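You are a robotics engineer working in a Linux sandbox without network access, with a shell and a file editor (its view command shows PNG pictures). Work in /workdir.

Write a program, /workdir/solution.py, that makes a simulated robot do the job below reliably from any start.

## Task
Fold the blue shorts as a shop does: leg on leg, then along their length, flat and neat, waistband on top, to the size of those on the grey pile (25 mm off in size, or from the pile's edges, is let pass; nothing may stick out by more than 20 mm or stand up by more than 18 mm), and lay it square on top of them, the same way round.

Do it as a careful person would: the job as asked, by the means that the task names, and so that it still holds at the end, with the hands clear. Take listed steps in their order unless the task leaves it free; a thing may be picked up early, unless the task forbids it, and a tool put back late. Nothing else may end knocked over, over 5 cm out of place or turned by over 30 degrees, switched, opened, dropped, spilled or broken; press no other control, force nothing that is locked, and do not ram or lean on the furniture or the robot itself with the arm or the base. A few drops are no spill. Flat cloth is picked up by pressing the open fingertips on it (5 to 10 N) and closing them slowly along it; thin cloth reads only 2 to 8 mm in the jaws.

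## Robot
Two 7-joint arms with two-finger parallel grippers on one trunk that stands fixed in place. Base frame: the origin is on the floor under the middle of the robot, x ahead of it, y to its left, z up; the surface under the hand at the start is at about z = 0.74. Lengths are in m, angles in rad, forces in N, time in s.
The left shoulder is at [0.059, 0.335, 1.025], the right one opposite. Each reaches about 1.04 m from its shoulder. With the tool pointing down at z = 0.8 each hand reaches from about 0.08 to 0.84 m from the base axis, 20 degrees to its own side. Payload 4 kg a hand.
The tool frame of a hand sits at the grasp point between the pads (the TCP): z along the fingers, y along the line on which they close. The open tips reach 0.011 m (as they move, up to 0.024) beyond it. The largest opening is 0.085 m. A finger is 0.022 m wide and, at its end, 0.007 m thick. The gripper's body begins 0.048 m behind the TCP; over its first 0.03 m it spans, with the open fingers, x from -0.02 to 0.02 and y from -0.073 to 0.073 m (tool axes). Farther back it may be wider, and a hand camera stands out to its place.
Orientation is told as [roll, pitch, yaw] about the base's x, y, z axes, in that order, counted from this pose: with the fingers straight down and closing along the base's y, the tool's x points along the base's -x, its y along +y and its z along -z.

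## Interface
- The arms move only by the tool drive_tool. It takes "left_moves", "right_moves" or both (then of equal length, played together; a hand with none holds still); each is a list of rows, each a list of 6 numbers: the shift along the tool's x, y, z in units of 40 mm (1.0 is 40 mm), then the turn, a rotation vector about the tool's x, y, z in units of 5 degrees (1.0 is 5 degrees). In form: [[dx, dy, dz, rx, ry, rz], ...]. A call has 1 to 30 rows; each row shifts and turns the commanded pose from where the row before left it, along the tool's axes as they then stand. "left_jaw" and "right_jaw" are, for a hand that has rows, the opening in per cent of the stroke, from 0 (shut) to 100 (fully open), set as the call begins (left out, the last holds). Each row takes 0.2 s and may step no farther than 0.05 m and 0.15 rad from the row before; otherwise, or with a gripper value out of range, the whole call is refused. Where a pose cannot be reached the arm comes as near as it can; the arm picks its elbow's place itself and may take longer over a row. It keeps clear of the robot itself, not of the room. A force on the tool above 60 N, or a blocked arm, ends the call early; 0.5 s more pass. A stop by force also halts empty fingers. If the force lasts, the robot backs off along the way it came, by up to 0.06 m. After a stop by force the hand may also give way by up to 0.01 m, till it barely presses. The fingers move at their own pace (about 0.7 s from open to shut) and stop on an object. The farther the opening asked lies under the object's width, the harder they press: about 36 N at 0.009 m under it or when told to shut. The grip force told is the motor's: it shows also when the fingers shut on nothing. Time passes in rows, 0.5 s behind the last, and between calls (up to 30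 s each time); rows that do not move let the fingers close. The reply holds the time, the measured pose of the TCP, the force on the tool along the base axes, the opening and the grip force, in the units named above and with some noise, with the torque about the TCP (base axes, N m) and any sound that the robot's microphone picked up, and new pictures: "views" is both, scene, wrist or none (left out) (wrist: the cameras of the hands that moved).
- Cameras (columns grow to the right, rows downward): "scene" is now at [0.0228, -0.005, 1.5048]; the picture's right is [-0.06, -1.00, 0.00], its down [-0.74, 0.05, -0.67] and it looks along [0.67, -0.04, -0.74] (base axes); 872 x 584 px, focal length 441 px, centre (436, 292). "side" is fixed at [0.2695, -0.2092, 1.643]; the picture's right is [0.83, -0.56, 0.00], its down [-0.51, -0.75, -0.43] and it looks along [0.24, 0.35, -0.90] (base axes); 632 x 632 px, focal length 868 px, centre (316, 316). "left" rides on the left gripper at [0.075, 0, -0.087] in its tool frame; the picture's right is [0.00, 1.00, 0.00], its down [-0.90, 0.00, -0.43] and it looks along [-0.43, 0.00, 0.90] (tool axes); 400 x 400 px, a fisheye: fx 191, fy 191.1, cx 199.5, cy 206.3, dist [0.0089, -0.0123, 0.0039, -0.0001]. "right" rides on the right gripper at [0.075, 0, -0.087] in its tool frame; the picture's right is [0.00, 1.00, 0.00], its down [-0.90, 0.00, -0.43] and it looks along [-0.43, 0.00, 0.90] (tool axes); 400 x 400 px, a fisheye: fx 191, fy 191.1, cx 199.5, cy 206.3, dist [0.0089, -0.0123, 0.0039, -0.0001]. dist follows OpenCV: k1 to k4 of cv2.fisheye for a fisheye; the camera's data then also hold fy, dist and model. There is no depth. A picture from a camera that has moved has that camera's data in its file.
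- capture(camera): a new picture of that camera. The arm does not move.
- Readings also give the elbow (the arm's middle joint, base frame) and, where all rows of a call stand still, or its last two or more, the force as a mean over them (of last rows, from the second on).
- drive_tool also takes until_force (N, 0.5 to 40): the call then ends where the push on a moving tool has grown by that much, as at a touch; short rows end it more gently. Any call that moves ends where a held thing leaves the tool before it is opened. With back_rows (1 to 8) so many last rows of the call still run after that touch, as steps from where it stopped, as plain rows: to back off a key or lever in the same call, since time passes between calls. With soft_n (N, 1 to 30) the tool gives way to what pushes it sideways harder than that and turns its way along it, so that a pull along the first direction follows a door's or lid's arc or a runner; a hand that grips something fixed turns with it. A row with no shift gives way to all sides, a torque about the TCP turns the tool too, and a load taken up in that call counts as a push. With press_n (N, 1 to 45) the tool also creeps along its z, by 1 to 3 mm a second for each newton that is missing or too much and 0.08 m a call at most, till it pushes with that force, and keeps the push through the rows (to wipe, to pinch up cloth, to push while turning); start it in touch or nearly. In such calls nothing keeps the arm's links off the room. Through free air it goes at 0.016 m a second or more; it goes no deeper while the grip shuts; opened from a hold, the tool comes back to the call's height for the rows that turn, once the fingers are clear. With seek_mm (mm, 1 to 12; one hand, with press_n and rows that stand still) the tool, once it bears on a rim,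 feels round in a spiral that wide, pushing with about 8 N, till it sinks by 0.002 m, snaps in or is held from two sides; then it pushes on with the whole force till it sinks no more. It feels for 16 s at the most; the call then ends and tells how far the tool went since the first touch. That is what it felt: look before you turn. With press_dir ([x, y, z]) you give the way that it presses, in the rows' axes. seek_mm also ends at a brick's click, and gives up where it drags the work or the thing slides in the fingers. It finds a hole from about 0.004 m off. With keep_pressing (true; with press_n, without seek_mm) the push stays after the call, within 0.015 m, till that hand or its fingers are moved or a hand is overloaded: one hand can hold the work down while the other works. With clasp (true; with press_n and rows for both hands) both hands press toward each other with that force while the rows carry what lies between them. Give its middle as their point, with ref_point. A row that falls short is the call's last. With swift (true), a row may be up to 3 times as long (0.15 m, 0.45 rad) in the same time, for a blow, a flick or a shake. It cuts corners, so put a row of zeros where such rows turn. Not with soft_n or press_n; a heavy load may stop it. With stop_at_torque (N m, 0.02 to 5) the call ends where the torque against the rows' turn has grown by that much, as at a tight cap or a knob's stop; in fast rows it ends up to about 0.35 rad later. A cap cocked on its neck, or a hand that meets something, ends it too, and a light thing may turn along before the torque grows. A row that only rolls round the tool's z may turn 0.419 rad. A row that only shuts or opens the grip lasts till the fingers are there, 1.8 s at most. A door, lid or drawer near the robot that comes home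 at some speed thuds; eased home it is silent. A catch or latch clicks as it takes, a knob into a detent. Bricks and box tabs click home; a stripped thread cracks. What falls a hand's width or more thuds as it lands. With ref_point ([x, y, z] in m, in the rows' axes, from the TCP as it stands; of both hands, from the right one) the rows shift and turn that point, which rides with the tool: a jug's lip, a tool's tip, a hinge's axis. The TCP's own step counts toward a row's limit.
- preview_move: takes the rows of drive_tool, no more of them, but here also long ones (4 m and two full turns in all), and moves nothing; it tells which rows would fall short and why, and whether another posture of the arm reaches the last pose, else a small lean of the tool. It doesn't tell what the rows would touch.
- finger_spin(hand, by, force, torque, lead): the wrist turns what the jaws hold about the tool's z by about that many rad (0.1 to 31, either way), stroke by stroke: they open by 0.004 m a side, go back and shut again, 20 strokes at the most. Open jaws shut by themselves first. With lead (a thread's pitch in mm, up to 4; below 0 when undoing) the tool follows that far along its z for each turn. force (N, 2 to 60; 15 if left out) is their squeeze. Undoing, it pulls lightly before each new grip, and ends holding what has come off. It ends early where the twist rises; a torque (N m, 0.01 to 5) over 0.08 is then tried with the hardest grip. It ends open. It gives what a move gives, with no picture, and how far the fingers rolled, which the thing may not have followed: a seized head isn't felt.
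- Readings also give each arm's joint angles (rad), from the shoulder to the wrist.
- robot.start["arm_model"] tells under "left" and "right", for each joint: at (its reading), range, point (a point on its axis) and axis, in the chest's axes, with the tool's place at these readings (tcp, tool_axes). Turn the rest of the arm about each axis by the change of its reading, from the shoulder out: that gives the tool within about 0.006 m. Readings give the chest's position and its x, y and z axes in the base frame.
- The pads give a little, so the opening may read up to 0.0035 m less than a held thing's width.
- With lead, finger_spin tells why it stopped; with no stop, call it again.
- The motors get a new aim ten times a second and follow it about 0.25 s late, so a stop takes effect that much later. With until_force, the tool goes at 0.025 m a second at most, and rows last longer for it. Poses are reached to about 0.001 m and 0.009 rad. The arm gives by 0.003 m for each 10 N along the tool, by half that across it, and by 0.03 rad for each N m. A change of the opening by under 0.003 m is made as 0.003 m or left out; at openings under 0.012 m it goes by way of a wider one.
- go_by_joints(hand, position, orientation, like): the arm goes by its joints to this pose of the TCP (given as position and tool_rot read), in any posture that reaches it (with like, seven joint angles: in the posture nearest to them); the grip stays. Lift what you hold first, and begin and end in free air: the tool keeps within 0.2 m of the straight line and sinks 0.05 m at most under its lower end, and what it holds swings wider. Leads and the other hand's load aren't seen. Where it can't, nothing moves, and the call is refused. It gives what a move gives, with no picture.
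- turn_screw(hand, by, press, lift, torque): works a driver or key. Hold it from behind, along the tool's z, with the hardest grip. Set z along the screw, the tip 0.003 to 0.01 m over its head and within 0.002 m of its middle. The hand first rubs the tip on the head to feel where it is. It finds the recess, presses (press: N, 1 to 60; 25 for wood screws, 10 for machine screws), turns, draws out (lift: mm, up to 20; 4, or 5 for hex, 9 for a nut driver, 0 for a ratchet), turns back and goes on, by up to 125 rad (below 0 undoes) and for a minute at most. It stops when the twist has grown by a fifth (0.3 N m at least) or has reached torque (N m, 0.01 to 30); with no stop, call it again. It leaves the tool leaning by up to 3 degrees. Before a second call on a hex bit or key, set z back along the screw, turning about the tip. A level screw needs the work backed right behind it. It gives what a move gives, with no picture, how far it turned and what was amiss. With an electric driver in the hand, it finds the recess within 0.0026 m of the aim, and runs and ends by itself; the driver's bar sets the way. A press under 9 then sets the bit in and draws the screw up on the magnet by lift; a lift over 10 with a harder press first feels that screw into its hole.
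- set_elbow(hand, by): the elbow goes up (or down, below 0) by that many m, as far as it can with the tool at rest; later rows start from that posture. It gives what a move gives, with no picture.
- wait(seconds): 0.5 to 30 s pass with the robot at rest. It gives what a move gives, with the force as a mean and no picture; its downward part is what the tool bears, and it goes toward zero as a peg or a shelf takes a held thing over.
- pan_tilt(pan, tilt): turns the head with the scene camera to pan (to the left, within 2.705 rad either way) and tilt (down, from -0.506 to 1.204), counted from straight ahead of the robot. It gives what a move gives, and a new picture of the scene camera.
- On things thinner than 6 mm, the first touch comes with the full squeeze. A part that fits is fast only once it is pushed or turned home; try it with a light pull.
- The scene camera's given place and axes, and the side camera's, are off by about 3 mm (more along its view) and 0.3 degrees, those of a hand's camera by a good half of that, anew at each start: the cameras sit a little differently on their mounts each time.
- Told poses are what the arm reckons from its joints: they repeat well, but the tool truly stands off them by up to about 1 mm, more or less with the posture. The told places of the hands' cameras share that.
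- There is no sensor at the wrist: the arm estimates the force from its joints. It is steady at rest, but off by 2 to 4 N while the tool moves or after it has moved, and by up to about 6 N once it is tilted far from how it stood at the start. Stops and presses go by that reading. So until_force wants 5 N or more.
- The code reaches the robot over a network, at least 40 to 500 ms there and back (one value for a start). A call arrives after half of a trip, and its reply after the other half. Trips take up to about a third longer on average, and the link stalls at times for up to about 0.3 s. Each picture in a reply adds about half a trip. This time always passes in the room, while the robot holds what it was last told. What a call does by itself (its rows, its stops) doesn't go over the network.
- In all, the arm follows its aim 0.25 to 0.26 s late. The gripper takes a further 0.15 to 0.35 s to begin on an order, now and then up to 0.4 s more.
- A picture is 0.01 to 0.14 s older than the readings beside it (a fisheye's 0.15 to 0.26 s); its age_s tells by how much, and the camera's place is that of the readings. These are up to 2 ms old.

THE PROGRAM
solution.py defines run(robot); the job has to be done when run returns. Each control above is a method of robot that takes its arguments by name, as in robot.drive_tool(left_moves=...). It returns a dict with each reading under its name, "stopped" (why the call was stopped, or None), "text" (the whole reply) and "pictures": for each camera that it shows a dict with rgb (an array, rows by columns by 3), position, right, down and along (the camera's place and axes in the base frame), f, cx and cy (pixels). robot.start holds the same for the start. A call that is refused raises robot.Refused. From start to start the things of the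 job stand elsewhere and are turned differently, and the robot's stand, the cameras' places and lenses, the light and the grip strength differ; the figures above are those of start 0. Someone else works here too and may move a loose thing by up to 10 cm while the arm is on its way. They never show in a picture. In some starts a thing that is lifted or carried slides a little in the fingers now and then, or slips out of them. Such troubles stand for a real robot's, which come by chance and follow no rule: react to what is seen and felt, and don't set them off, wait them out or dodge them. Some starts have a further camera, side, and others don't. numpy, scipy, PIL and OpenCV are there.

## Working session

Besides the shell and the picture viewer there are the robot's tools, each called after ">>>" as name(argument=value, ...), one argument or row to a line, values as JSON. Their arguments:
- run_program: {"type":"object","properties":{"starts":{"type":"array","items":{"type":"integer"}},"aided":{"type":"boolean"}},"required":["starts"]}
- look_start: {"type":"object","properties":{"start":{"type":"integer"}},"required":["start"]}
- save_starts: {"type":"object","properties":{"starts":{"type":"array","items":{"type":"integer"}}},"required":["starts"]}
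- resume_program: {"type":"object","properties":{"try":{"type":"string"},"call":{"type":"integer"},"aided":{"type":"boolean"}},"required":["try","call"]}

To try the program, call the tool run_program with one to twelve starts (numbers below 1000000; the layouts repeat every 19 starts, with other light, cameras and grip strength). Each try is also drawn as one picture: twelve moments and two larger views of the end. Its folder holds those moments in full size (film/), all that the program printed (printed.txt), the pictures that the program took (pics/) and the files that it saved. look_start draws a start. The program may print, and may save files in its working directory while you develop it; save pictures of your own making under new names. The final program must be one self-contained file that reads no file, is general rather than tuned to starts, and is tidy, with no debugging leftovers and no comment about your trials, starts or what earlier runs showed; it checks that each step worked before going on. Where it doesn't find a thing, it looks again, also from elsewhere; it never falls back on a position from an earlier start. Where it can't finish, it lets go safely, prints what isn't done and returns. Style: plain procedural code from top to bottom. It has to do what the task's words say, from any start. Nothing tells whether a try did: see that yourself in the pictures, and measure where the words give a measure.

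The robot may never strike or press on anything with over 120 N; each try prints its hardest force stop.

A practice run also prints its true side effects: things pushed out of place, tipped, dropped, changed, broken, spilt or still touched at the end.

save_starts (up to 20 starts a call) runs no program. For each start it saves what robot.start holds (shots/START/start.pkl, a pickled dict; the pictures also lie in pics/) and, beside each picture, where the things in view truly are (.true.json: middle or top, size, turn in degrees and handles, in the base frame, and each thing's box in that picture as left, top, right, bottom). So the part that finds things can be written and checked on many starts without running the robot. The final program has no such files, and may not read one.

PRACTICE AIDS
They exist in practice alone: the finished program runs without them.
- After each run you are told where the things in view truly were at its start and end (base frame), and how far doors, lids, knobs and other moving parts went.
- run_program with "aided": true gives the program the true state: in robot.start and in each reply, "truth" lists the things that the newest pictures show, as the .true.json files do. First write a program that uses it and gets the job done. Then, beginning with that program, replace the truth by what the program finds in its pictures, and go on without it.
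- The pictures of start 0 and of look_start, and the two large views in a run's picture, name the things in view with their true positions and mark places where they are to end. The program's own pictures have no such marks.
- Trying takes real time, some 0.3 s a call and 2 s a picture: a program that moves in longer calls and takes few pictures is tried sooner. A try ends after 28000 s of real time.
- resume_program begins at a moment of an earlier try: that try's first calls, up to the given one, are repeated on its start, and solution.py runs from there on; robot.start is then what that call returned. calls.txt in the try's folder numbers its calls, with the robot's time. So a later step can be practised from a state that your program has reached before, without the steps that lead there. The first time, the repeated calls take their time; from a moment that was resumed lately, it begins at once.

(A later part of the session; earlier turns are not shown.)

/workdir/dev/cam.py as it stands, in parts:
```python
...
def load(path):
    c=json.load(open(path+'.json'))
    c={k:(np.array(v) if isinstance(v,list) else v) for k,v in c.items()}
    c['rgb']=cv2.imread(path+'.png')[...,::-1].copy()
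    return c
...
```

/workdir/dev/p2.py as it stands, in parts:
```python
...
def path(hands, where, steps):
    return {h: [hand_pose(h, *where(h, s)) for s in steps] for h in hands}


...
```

View /workdir/dev/v.png

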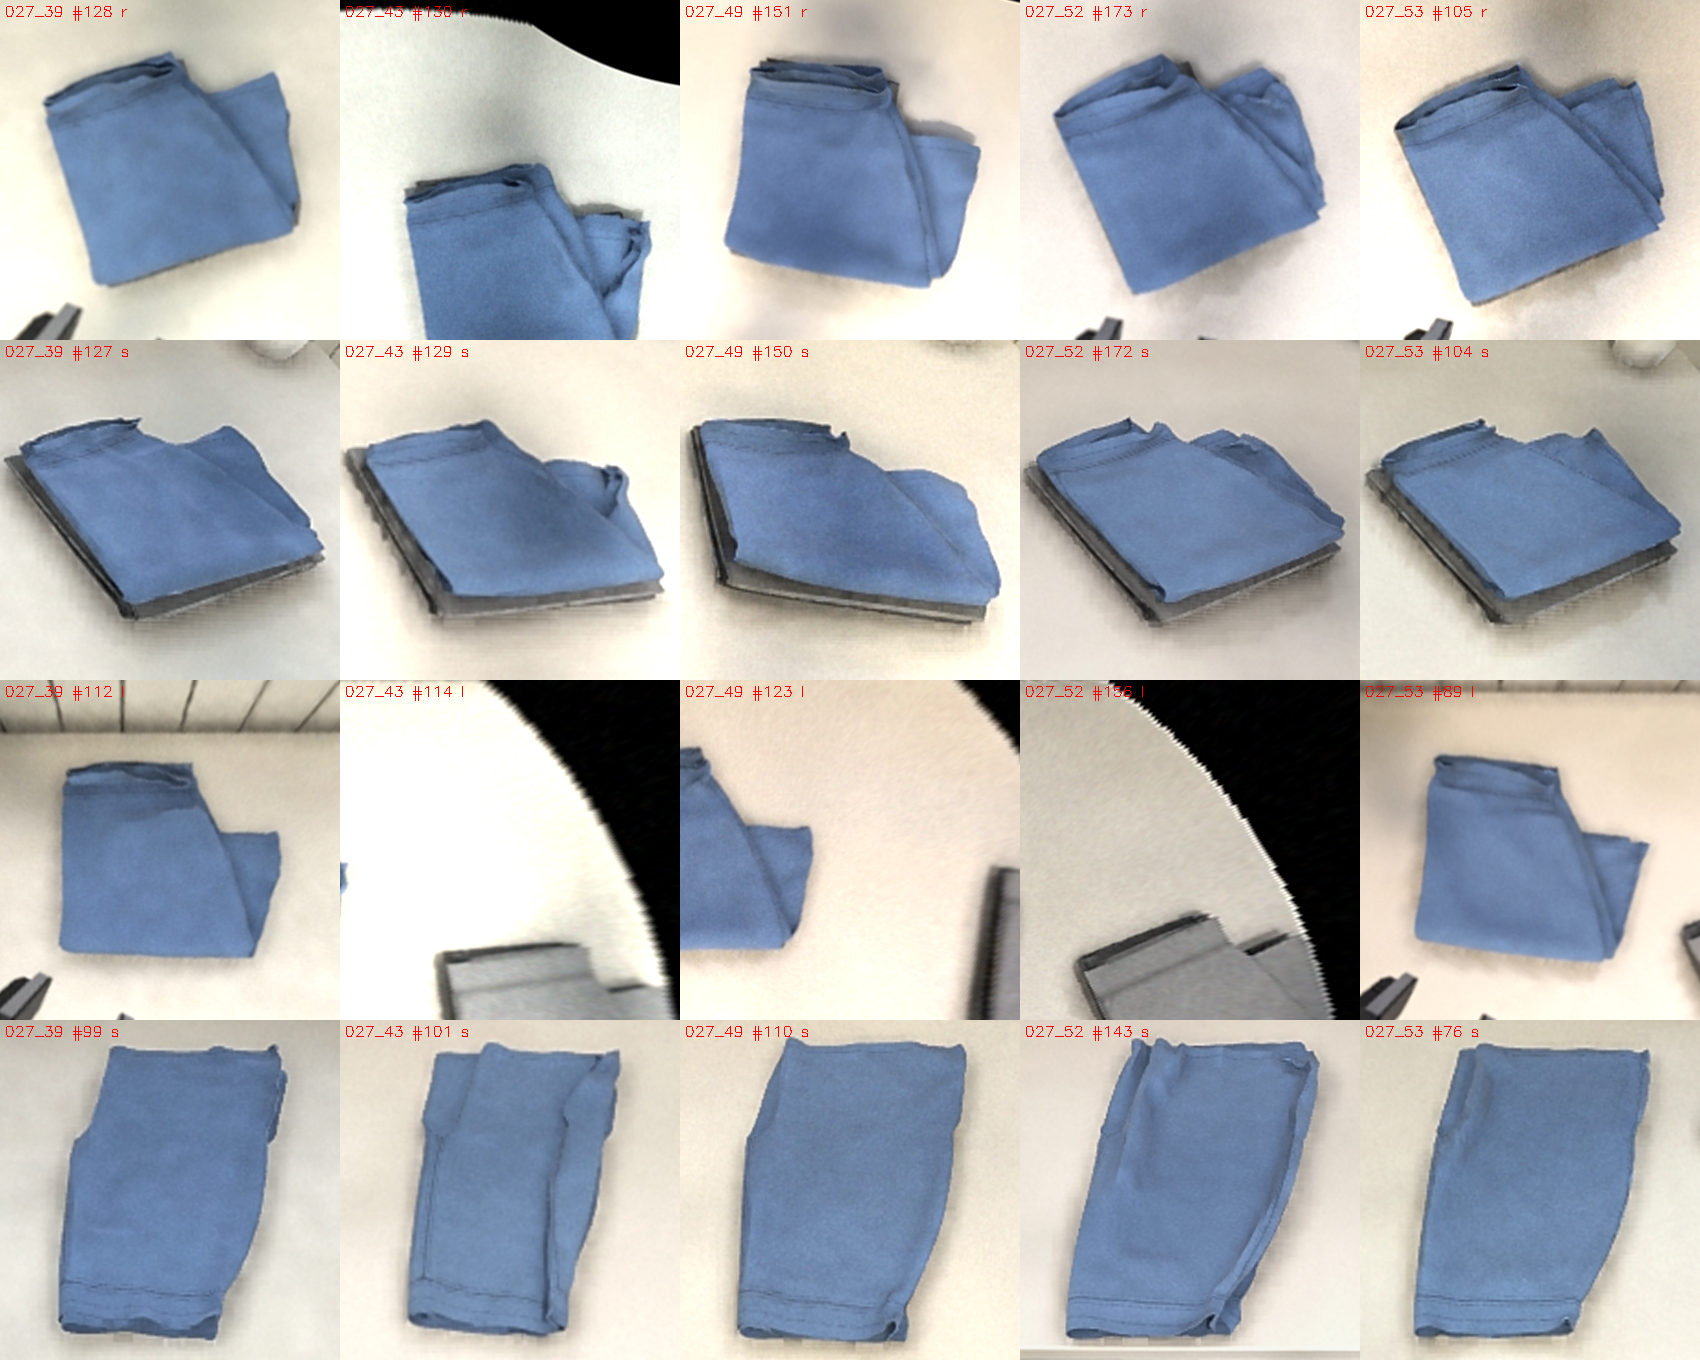

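>>> save_starts(
  starts=[200,201,202,203,204,205,206,207,208,209,210,211,212,213,214,215,216,217,218,219],
)

```text
shots/200: start.pkl, pics/000_scene.true.json, pics/000_right.true.json, pics/000_left.true.json, pics/000_side.true.json
shots/201: start.pkl, pics/000_scene.true.json, pics/000_right.true.json, pics/000_left.true.json, pics/000_side.true.json
shots/202: start.pkl, pics/000_scene.true.json, pics/000_right.true.json, pics/000_left.true.json, pics/000_side.true.json
shots/203: start.pkl, pics/000_scene.true.json, pics/000_right.true.json, pics/000_left.true.json, pics/000_side.true.json
shots/204: start.pkl, pics/000_scene.true.json, pics/000_right.true.json, pics/000_left.true.json, pics/000_side.true.json
shots/205: start.pkl, pics/000_scene.true.json, pics/000_right.true.json, pics/000_left.true.json, pics/000_side.true.json
shots/206: start.pkl, pics/000_scene.true.json, pics/000_right.true.json, pics/000_left.true.json, pics/000_side.true.json
shots/207: start.pkl, pics/000_scene.true.json, pics/000_right.true.json, pics/000_left.true.json, pics/000_side.true.json
shots/208: start.pkl, pics/000_scene.true.json, pics/000_right.true.json, pics/000_left.true.json, pics/000_side.true.json
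shots/209: start.pkl, pics/000_scene.true.json, pics/000_right.true.json, pics/000_left.true.json, pics/000_side.true.json
shots/210: start.pkl, pics/000_scene.true.json, pics/000_right.true.json, pics/000_left.true.json, pics/000_side.true.json
shots/211: start.pkl, pics/000_scene.true.json, pics/000_right.true.json, pics/000_left.true.json, pics/000_side.true.json
shots/212: start.pkl, pics/000_scene.true.json, pics/000_right.true.json, pics/000_left.true.json, pics/000_side.true.json
shots/213: start.pkl, pics/000_scene.true.json, pics/000_right.true.json, pics/000_left.true.json, pics/000_side.true.json
shots/214: start.pkl, pics/000_scene.true.json, pics/000_right.true.json, pics/000_left.true.json, pics/000_side.true.json
shots/215: start.pkl, pics/000_scene.true.json, pics/000_right.true.json, pics/000_left.true.json, pics/000_side.true.json
shots/216: start.pkl, pics/000_scene.true.json, pics/000_right.true.json, pics/000_left.true.json, pics/000_side.true.json
shots/217: start.pkl, pics/000_scene.true.json, pics/000_right.true.json, pics/000_left.true.json, pics/000_side.true.json
shots/218: start.pkl, pics/000_scene.true.json, pics/000_right.true.json, pics/000_left.true.json, pics/000_side.true.json
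shots/219: start.pkl, pics/000_scene.true.json, pics/000_right.true.json, pics/000_left.true.json, pics/000_side.true.json
```

>>> save_starts(
  starts=[220,221,222,223,224,225,226,227,228,229,230,231,232,233,234,235,236,237,238,239],
)

```text
shots/220: start.pkl, pics/000_scene.true.json, pics/000_right.true.json, pics/000_left.true.json, pics/000_side.true.json
shots/221: start.pkl, pics/000_scene.true.json, pics/000_right.true.json, pics/000_left.true.json, pics/000_side.true.json
shots/222: start.pkl, pics/000_scene.true.json, pics/000_right.true.json, pics/000_left.true.json, pics/000_side.true.json
shots/223: start.pkl, pics/000_scene.true.json, pics/000_right.true.json, pics/000_left.true.json, pics/000_side.true.json
shots/224: start.pkl, pics/000_scene.true.json, pics/000_right.true.json, pics/000_left.true.json, pics/000_side.true.json
shots/225: start.pkl, pics/000_scene.true.json, pics/000_right.true.json, pics/000_left.true.json, pics/000_side.true.json
shots/226: start.pkl, pics/000_scene.true.json, pics/000_right.true.json, pics/000_left.true.json, pics/000_side.true.json
shots/227: start.pkl, pics/000_scene.true.json, pics/000_right.true.json, pics/000_left.true.json, pics/000_side.true.json
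shots/228: start.pkl, pics/000_scene.true.json, pics/000_right.true.json, pics/000_left.true.json, pics/000_side.true.json
shots/229: start.pkl, pics/000_scene.true.json, pics/000_right.true.json, pics/000_left.true.json, pics/000_side.true.json
shots/230: start.pkl, pics/000_scene.true.json, pics/000_right.true.json, pics/000_left.true.json, pics/000_side.true.json
shots/231: start.pkl, pics/000_scene.true.json, pics/000_right.true.json, pics/000_left.true.json, pics/000_side.true.json
shots/232: start.pkl, pics/000_scene.true.json, pics/000_right.true.json, pics/000_left.true.json, pics/000_side.true.json
shots/233: start.pkl, pics/000_scene.true.json, pics/000_right.true.json, pics/000_left.true.json, pics/000_side.true.json
shots/234: start.pkl, pics/000_scene.true.json, pics/000_right.true.json, pics/000_left.true.json, pics/000_side.true.json
shots/235: start.pkl, pics/000_scene.true.json, pics/000_right.true.json, pics/000_left.true.json, pics/000_side.true.json
shots/236: start.pkl, pics/000_scene.true.json, pics/000_right.true.json, pics/000_left.true.json, pics/000_side.true.json
shots/237: start.pkl, pics/000_scene.true.json, pics/000_right.true.json, pics/000_left.true.json, pics/000_side.true.json
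shots/238: start.pkl, pics/000_scene.true.json, pics/000_right.true.json, pics/000_left.true.json, pics/000_side.true.json
shots/239: start.pkl, pics/000_scene.true.json, pics/000_right.true.json, pics/000_left.true.json, pics/000_side.true.json
```

```bash
cd /workdir; cat > dev/t_col.py <<'EOF'
import cv2,numpy as np,glob,json,os
rows=[]
for d in sorted(glob.glob('shots/*'))+['runs/027_start48']:
  for cam in ('scene','left','right'):
    f=glob.glob(d+'/pics/*%s.png'%cam)[0]
    im=cv2.imread(f)[...,::-1]; g=cv2.GaussianBlur(im,(0,0),.8).astype(np.float32)
    r=(g[...,2]-g[...,0])/(g[...,2]+g[...,0]+12); v=g.mean(2)
    ref=np.median(r[v>np.percentile(v,75)])
    tf=f.replace('.png','.true.json'); box=None
    if os.path.exists(tf):
        for o in json.load(open(tf))['things']:
            if 'blue' in o['name']: box=o['box']
    elif cam=='scene': box=[0,200,872,584]
    s=np.nan
    if box:
        x=r[max(box[1],0):box[3],max(box[0],0):box[2]]; x=x[x>ref+.14]
        if len(x)>300: s=np.median(x); lo=np.percentile(x,10)
    rows.append((ref,s,s-ref,(im.max(2)>=254).mean(),d,cam))
for cam in ('scene','left','right'):
    R=sorted(x for x in rows if x[5]==cam); A=np.array([x[:4] for x in R])
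    print(cam,'ref',np.percentile(A[:,0],[0,10,50,90,100]).round(3),'shorts',np.nanpercentile(A[:,1],[0,10,50,90,100]).round(3),'diff',np.nanpercentile(A[:,2],[0,10,50,90,100]).round(3),'sat',A[:,3].max().round(2))
    for x in sorted([x for x in R if x[2]==x[2]],key=lambda x:x[2])[:4]: print('   ',np.round(x[:4],3),x[4])
EOF
python3 dev/t_col.py
```

```text
scene ref [-0.151 -0.084 -0.055 -0.011  0.01 ] shorts [0.109 0.159 0.199 0.233 0.257] diff [0.212 0.242 0.253 0.259 0.27 ] sat 0.19
    [-0.064  0.148  0.212  0.194] shots/211
    [-0.006  0.221  0.226  0.18 ] shots/229
    [-0.007  0.228  0.235  0.057] shots/232
    [-0.009  0.228  0.237  0.009] shots/18
left ref [-0.144 -0.101 -0.06  -0.022  0.017] shorts [0.11  0.156 0.194 0.237 0.275] diff [0.237 0.245 0.254 0.263 0.272] sat 0.14
    [-0.048  0.189  0.237  0.138] shots/200
    [0.006 0.246 0.239 0.   ] shots/202
    [-0.062  0.179  0.241  0.   ] shots/228
    [-0.113  0.129  0.241  0.   ] shots/211
right ref [-0.144 -0.089 -0.054 -0.015  0.005] shorts [0.113 0.164 0.2   0.23  0.282] diff [0.224 0.245 0.256 0.263 0.284] sat 0.23
    [-0.004  0.22   0.224  0.234] shots/234
    [-0.044  0.182  0.226  0.136] shots/228
    [-0.005  0.231  0.235  0.129] shots/8
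    [-0.041  0.196  0.237  0.   ] shots/13
```

```bash
cd /workdir/dev; wc -l dbg.py p1.py p2.py p3.py; cat dbg.py p1.py
```

```text
   26 dbg.py
  228 p1.py
  417 p2.py
  376 p3.py
 1047 total
import os, time
T0 = time.time()

def say(*a):
    with open('log.txt', 'a') as f:
        print('[%d|%5.1f|%4.0f]' % (STATE.get('n', 0), STATE.get('t', 0), time.time() - T0), *[np.round(np.asarray(x, float), 3).tolist() if isinstance(x, (np.ndarray, float, np.floating)) else x for x in a], file=f)

def log_reply(r):
    STATE['n'] = STATE.get('n', -1) + 1
    if r.get('pictures'):
        say('PIC')
        for o in r.get('truth') or []:
            if 'blue' in o['name']: STATE['T'] = o; say('   TRUTH', o['top_z'], o['lies_open'], o['own_corners'], o['neck'], o['corners'])
            if 'grey' in o['name'] and o['centre'][2] > 0.756: STATE['P'] = np.array([*o['centre'][:2], np.radians(o['yaw'] + 90)])

def log_drive(r, poses, kw):
    say('  drive', len(list(poses.values())[0]), ' '.join('%s=%s' % (k[:7], v if isinstance(v, (str, bool, list)) else round(v)) for k, v in kw.items()), r['stopped'] or '', *[(h[0], np.round(AIM[h], 3).tolist(), r[h + '_force'], r[h + '_gripper_width'], np.round(r[h + '_joint angles'], 1)[[0, 2, 6]].tolist()) for h in poses])
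    for l in r['text'].split('\n'):
        if 'reach' in l or 'sound' in l or 'clear' in l or 'short by' in l: say('     !', l)

class Done(Exception):
    pass

def start_number():
    return int(os.getcwd().split('start')[-1])
V = {}
import cv2
import numpy as np
from scipy.ndimage import map_coordinates
from scipy.optimize import minimize
from scipy.spatial.transform import Rotation as Rot

HANDS = ('left', 'right')
SIDE = {'left': 1., 'right': -1.}
SHOULDER = {'left': np.array([0.059, 0.335, 1.025]), 'right': np.array([0.059, -0.335, 1.025])}
HEAD = np.array([0.02, 0., 1.5])
DOWN = np.diag([1., -1., -1.])
TABLE_Z = 0.74
PILE_Z = TABLE_Z + 0.032
HANG = 0.27     # the height over the pile at which the folded shorts are carried
FOLD_TILT = {'left': 0.6, 'right': -0.15}

# Outlines run clockwise. The shorts' frame: origin in the middle of the waistband, legs along +x.
MIRROR = np.array([1, -1])
SEAM = np.array([(0, .178), (.04, .18), (.10, .212), (.18, .245), (.27, .272), (.455, .305)])
INSEAM = np.array([(.455, .045), (.31, .027), (.282, .016), (.27, 0)])
HIPS = np.vstack([SEAM[4::-1] * MIRROR, SEAM[:5]])
HALF = np.vstack([[(0, 0)], INSEAM[::-1] * MIRROR, SEAM[::-1] * MIRROR, [(0, 0)]])
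# Folded shorts about their middle: waistband at +x, the fold across the legs at -x, the seat at +y.
FOLDED = np.array([(.136, .155), (.131, -.045), (.086, -.047), (.064, -.06), (.062, -.136), (.046, -.153),
                   (-.10, -.139), (-.136, -.123), (-.135, .156), (.136, .155)])

# Pictures are mapped onto this grid, a view from straight above.
CELL = 0.002
GX, GY = np.meshgrid(np.arange(1.3, 0.0, -CELL), np.arange(1.0, -1.1, -CELL), indexing='ij')
GRID = np.stack([GX, GY], -1)

STATE = {}      # the newest readings
AIM = {}        # each hand's commanded pose: x, y, z, lean toward x, lean toward y, yaw
HELD = set()    # the hands that hold cloth
ROOM = {}       # the table's and the pile's places


class Lost(Exception):
    """A step did not work."""


class Spoiled(Lost):
    """The shorts do not lie as the step needs them."""


# ---------------------------------------------------------------- plane geometry

def unit(v):
    v = np.asarray(v, float)
    return v / (np.linalg.norm(v, axis=-1, keepdims=True) + 1e-12)


def heading(a):
    return np.stack([np.cos(a), np.sin(a)], -1)


def angle(v):
    return np.arctan2(v[..., 1], v[..., 0])


def wrap(a):
    return (a + np.pi) % (2 * np.pi) - np.pi


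def turned(P, a):
    return np.asarray(P) @ np.array([heading(a), heading(a + np.pi / 2)])


def placed(P, pose):
    return turned(P, pose[2]) + pose[:2]


def local(P, pose):
    return turned(np.asarray(P) - pose[:2], -pose[2])


def on_arc(a, b, s):
    """The pose a share s of the way from a to b, turning evenly."""
    turn = wrap(b[2] - a[2])
    chord = turned(b[:2] - a[:2], (s - 1) * turn / 2) * s * np.sinc(s * turn / (2 * np.pi)) / np.sinc(turn / (2 * np.pi))
    return a + [*chord, s * turn]


def on_table(u, v):
    """The point u away from the robot and v to its left, along the table's edges."""
    return turned([u, v], ROOM['turn'])


def extreme(P, direction):
    s = P @ heading(direction)
    return P[s > s.max() - 0.004].mean(0)


def outward(P, p):
    """The direction in which the tip p of the point set P points."""
    return angle(p - P[np.linalg.norm(P - p, axis=1) < 0.05].mean(0))


def filled(P, p):
    """How much of a small circle round p the point set P fills: a quarter at a square corner."""
    return (np.linalg.norm(P - p, axis=1) < 0.045).sum() * CELL ** 2 / (np.pi * 0.045 ** 2)


def bounds(P):
    return np.percentile(P, [0.1, 99.9], axis=0)


def inside(outline, p):
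    """How far p lies inside the outline; below zero outside."""
    return cv2.pointPolygonTest(outline.astype(np.float32), (float(p[0]), float(p[1])), True)


def floor(p):
    """The height of what bears the cloth at p."""
    return PILE_Z if inside(FOLDED, local(p[:2], ROOM['pile'])) > -0.025 else TABLE_Z


# ---------------------------------------------------------------- seeing

def project(c, P):
    d = np.asarray(P, float) - c['position']
    x, y, z = d @ c['right'], d @ c['down'], d @ c['along']
    if c.get('model') == 'fisheye':
        r = np.hypot(x, y) + 1e-12
        t, k = np.arctan2(r, z), c['dist']
        s = t * (1 + k[0] * t ** 2 + k[1] * t ** 4 + k[2] * t ** 6 + k[3] * t ** 8) / r
        return np.stack([c['cx'] + c['f'] * x * s, c['cy'] + c['fy'] * y * s], -1)
    z = np.maximum(z, 1e-6)
    return np.stack([c['cx'] + c['f'] * x / z, c['cy'] + c['f'] * y / z], -1)


def from_above(c, z, image=None, border=0):
    px = project(c, np.dstack([GRID, np.full_like(GX, z)])).astype(np.float32)
    return cv2.remap(c['rgb'] if image is None else image, px[..., 0], px[..., 1], cv2.INTER_LINEAR, borderValue=border)


def sample(image, P):
    return map_coordinates(image, [(GX[0, 0] - P[..., 0]) / CELL, (GY[0, 0] - P[..., 1]) / CELL], order=1, mode='nearest')


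def area(mask):
    return mask.sum() * CELL ** 2


def blue(rgb):
    f = cv2.GaussianBlur(rgb, (0, 0), 0.8).astype(np.float32)
    return ((f[..., 2] - f[..., 0]) / (f[..., 2] + f[..., 0] + 12) > 0.13) & (f[..., 2] > f[..., 1])


def shorts_mask(c, z=TABLE_Z + 0.006):
    """Where the shorts lie: the largest blue patch, and those that a finger in the view may have cut off from it."""
    m = cv2.morphologyEx(blue(from_above(c, z)).astype(np.uint8), cv2.MORPH_OPEN, np.ones((3, 3), np.uint8))
    n, labels = cv2.connectedComponents(cv2.dilate(m, np.ones((31, 31), np.uint8)))
    return (m > 0) & (labels == np.argmax(np.bincount(labels[m > 0], minlength=n)))


def edge_points(outline):
    """Points along an outline, and their outward normals."""
    P, N = [], []
    for a, b in zip(outline[:-1], outline[1:]):
        n = max(1, round(np.linalg.norm(b - a) / 0.01))
        P += [a + (b - a) * (i + 0.5) / n for i in range(n)]
        N += [turned(unit(b - a), np.pi / 2)] * n
    return np.array(P), np.array(N)


def fit(image, outline, around, span, reach=0.015):
    """The pose at which the image is brightest inside the outline and darkest outside, and that contrast."""
    P, N = edge_points(outline)
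    mid = P.mean(0)
    image = image.astype(np.float32)
    coarse = cv2.GaussianBlur(image, (0, 0), 3)[::4, ::4]
    best = (-np.inf,)
    for a in around + np.radians(np.arange(-span, span + 1, 5)):
        kernel = np.zeros((121, 121), np.float32)
        for sign in (1, -1):
            i, j = np.round(60 - turned(P - mid - sign * reach * N, a) / (4 * CELL)).astype(int).T
            np.add.at(kernel, (i, j), sign / len(P))
        match = cv2.filter2D(coarse, -1, kernel, borderType=cv2.BORDER_REPLICATE)
        i, j = np.unravel_index(match.argmax(), match.shape)
        best = max(best, (match[i, j], *GRID[4 * i, 4 * j], a))
    soft = cv2.GaussianBlur(image, (0, 0), 2)

    def contrast(x, d):
        return sample(soft, placed(P - mid - d * N, x)) - sample(soft, placed(P - mid + d * N, x))

    simplex = best[1:] + np.vstack([np.zeros(3), np.diag([.008, .008, .04])])
    x = minimize(lambda x: -np.mean([contrast(x, k * reach) for k in (.25, .6, 1)]), simplex[0], method='Nelder-Mead',
                 options={'initial_simplex': simplex, 'xatol': 3e-4}).x
    return np.array([*placed(-mid, x), x[2]]), contrast(x, max(reach, 0.008))


def find_table(c, heap):
    """The table's turn, and where its near and its left edge lie."""
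    grey = np.log(cv2.GaussianBlur(c['rgb'].astype(np.float32).mean(2), (0, 0), 1.2) + 8)
    edges = np.hypot(cv2.Sobel(grey, cv2.CV_32F, 1, 0), cv2.Sobel(grey, cv2.CV_32F, 0, 1)) / 8
    edges, grey = from_above(c, TABLE_Z, edges, 1.), from_above(c, TABLE_Z, grey)
    ring = abs(np.linalg.norm(GRID - heap, axis=2) - 0.2) < 0.04
    plain = (edges < 0.018) & (grey > np.percentile(grey[ring], 70) - 0.55)
    n, labels = cv2.connectedComponents(cv2.morphologyEx(plain.astype(np.uint8), cv2.MORPH_OPEN, np.ones((7, 7), np.uint8)), connectivity=4)
    top = labels == 1 + np.argmax(np.bincount(labels[ring], minlength=n)[1:])
    soft = cv2.GaussianBlur(top.astype(np.float32), (0, 0), 3)
    rim = top & ~cv2.erode(top.astype(np.uint8), np.ones((3, 3), np.uint8)).astype(bool)
    P, N = GRID[rim], -unit(np.dstack([cv2.Sobel(soft, cv2.CV_32F, 0, 1), cv2.Sobel(soft, cv2.CV_32F, 1, 0)])[rim])

    def line(inward, least):
        n = heading(inward)
        votes, at = np.histogram((P - heap)[N @ n > 0.9] @ n, np.arange(-1.2, -least, 0.004))
        votes = np.convolve(votes, [1, 2, 1], 'same')
        return votes.max(), at[votes.argmax()] + 0.002 + heap @ n

    turn = max(np.radians(np.arange(-70, 70, 0.5)), key=lambda a: line(a, 0.1)[0])
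    return {'turn': turn, 'near': line(turn, 0.1)[1], 'left': -line(turn - np.pi / 2, 0.25)[1]}


def find_pile(c):
    """The pose of the grey pile in this picture, and how clearly it shows."""
    rgb = from_above(c, PILE_Z - 0.01)
    grey = np.log(rgb.astype(np.float32).mean(2) + 8)
    U = turned(GRID, -ROOM['turn'])
    seen = (abs(U[..., 0] - ROOM['near'] - 0.37) < 0.36) & (abs(U[..., 1] - ROOM['left'] + 0.75) < 0.73) & (rgb.max(2) > 0) & ~blue(rgb)
    if not seen.any():
        return None, 0.
    dark = np.median(grey[seen]) - grey
    pose, contrast = fit(np.where(seen & (dark < 1.3), np.clip(dark, -0.3, 0.8), 0), FOLDED, ROOM['turn'], 50, 0.006)
    say('pile', pose, np.percentile(contrast, 30), STATE.get('P'))
    return pose, np.percentile(contrast, 30)
```

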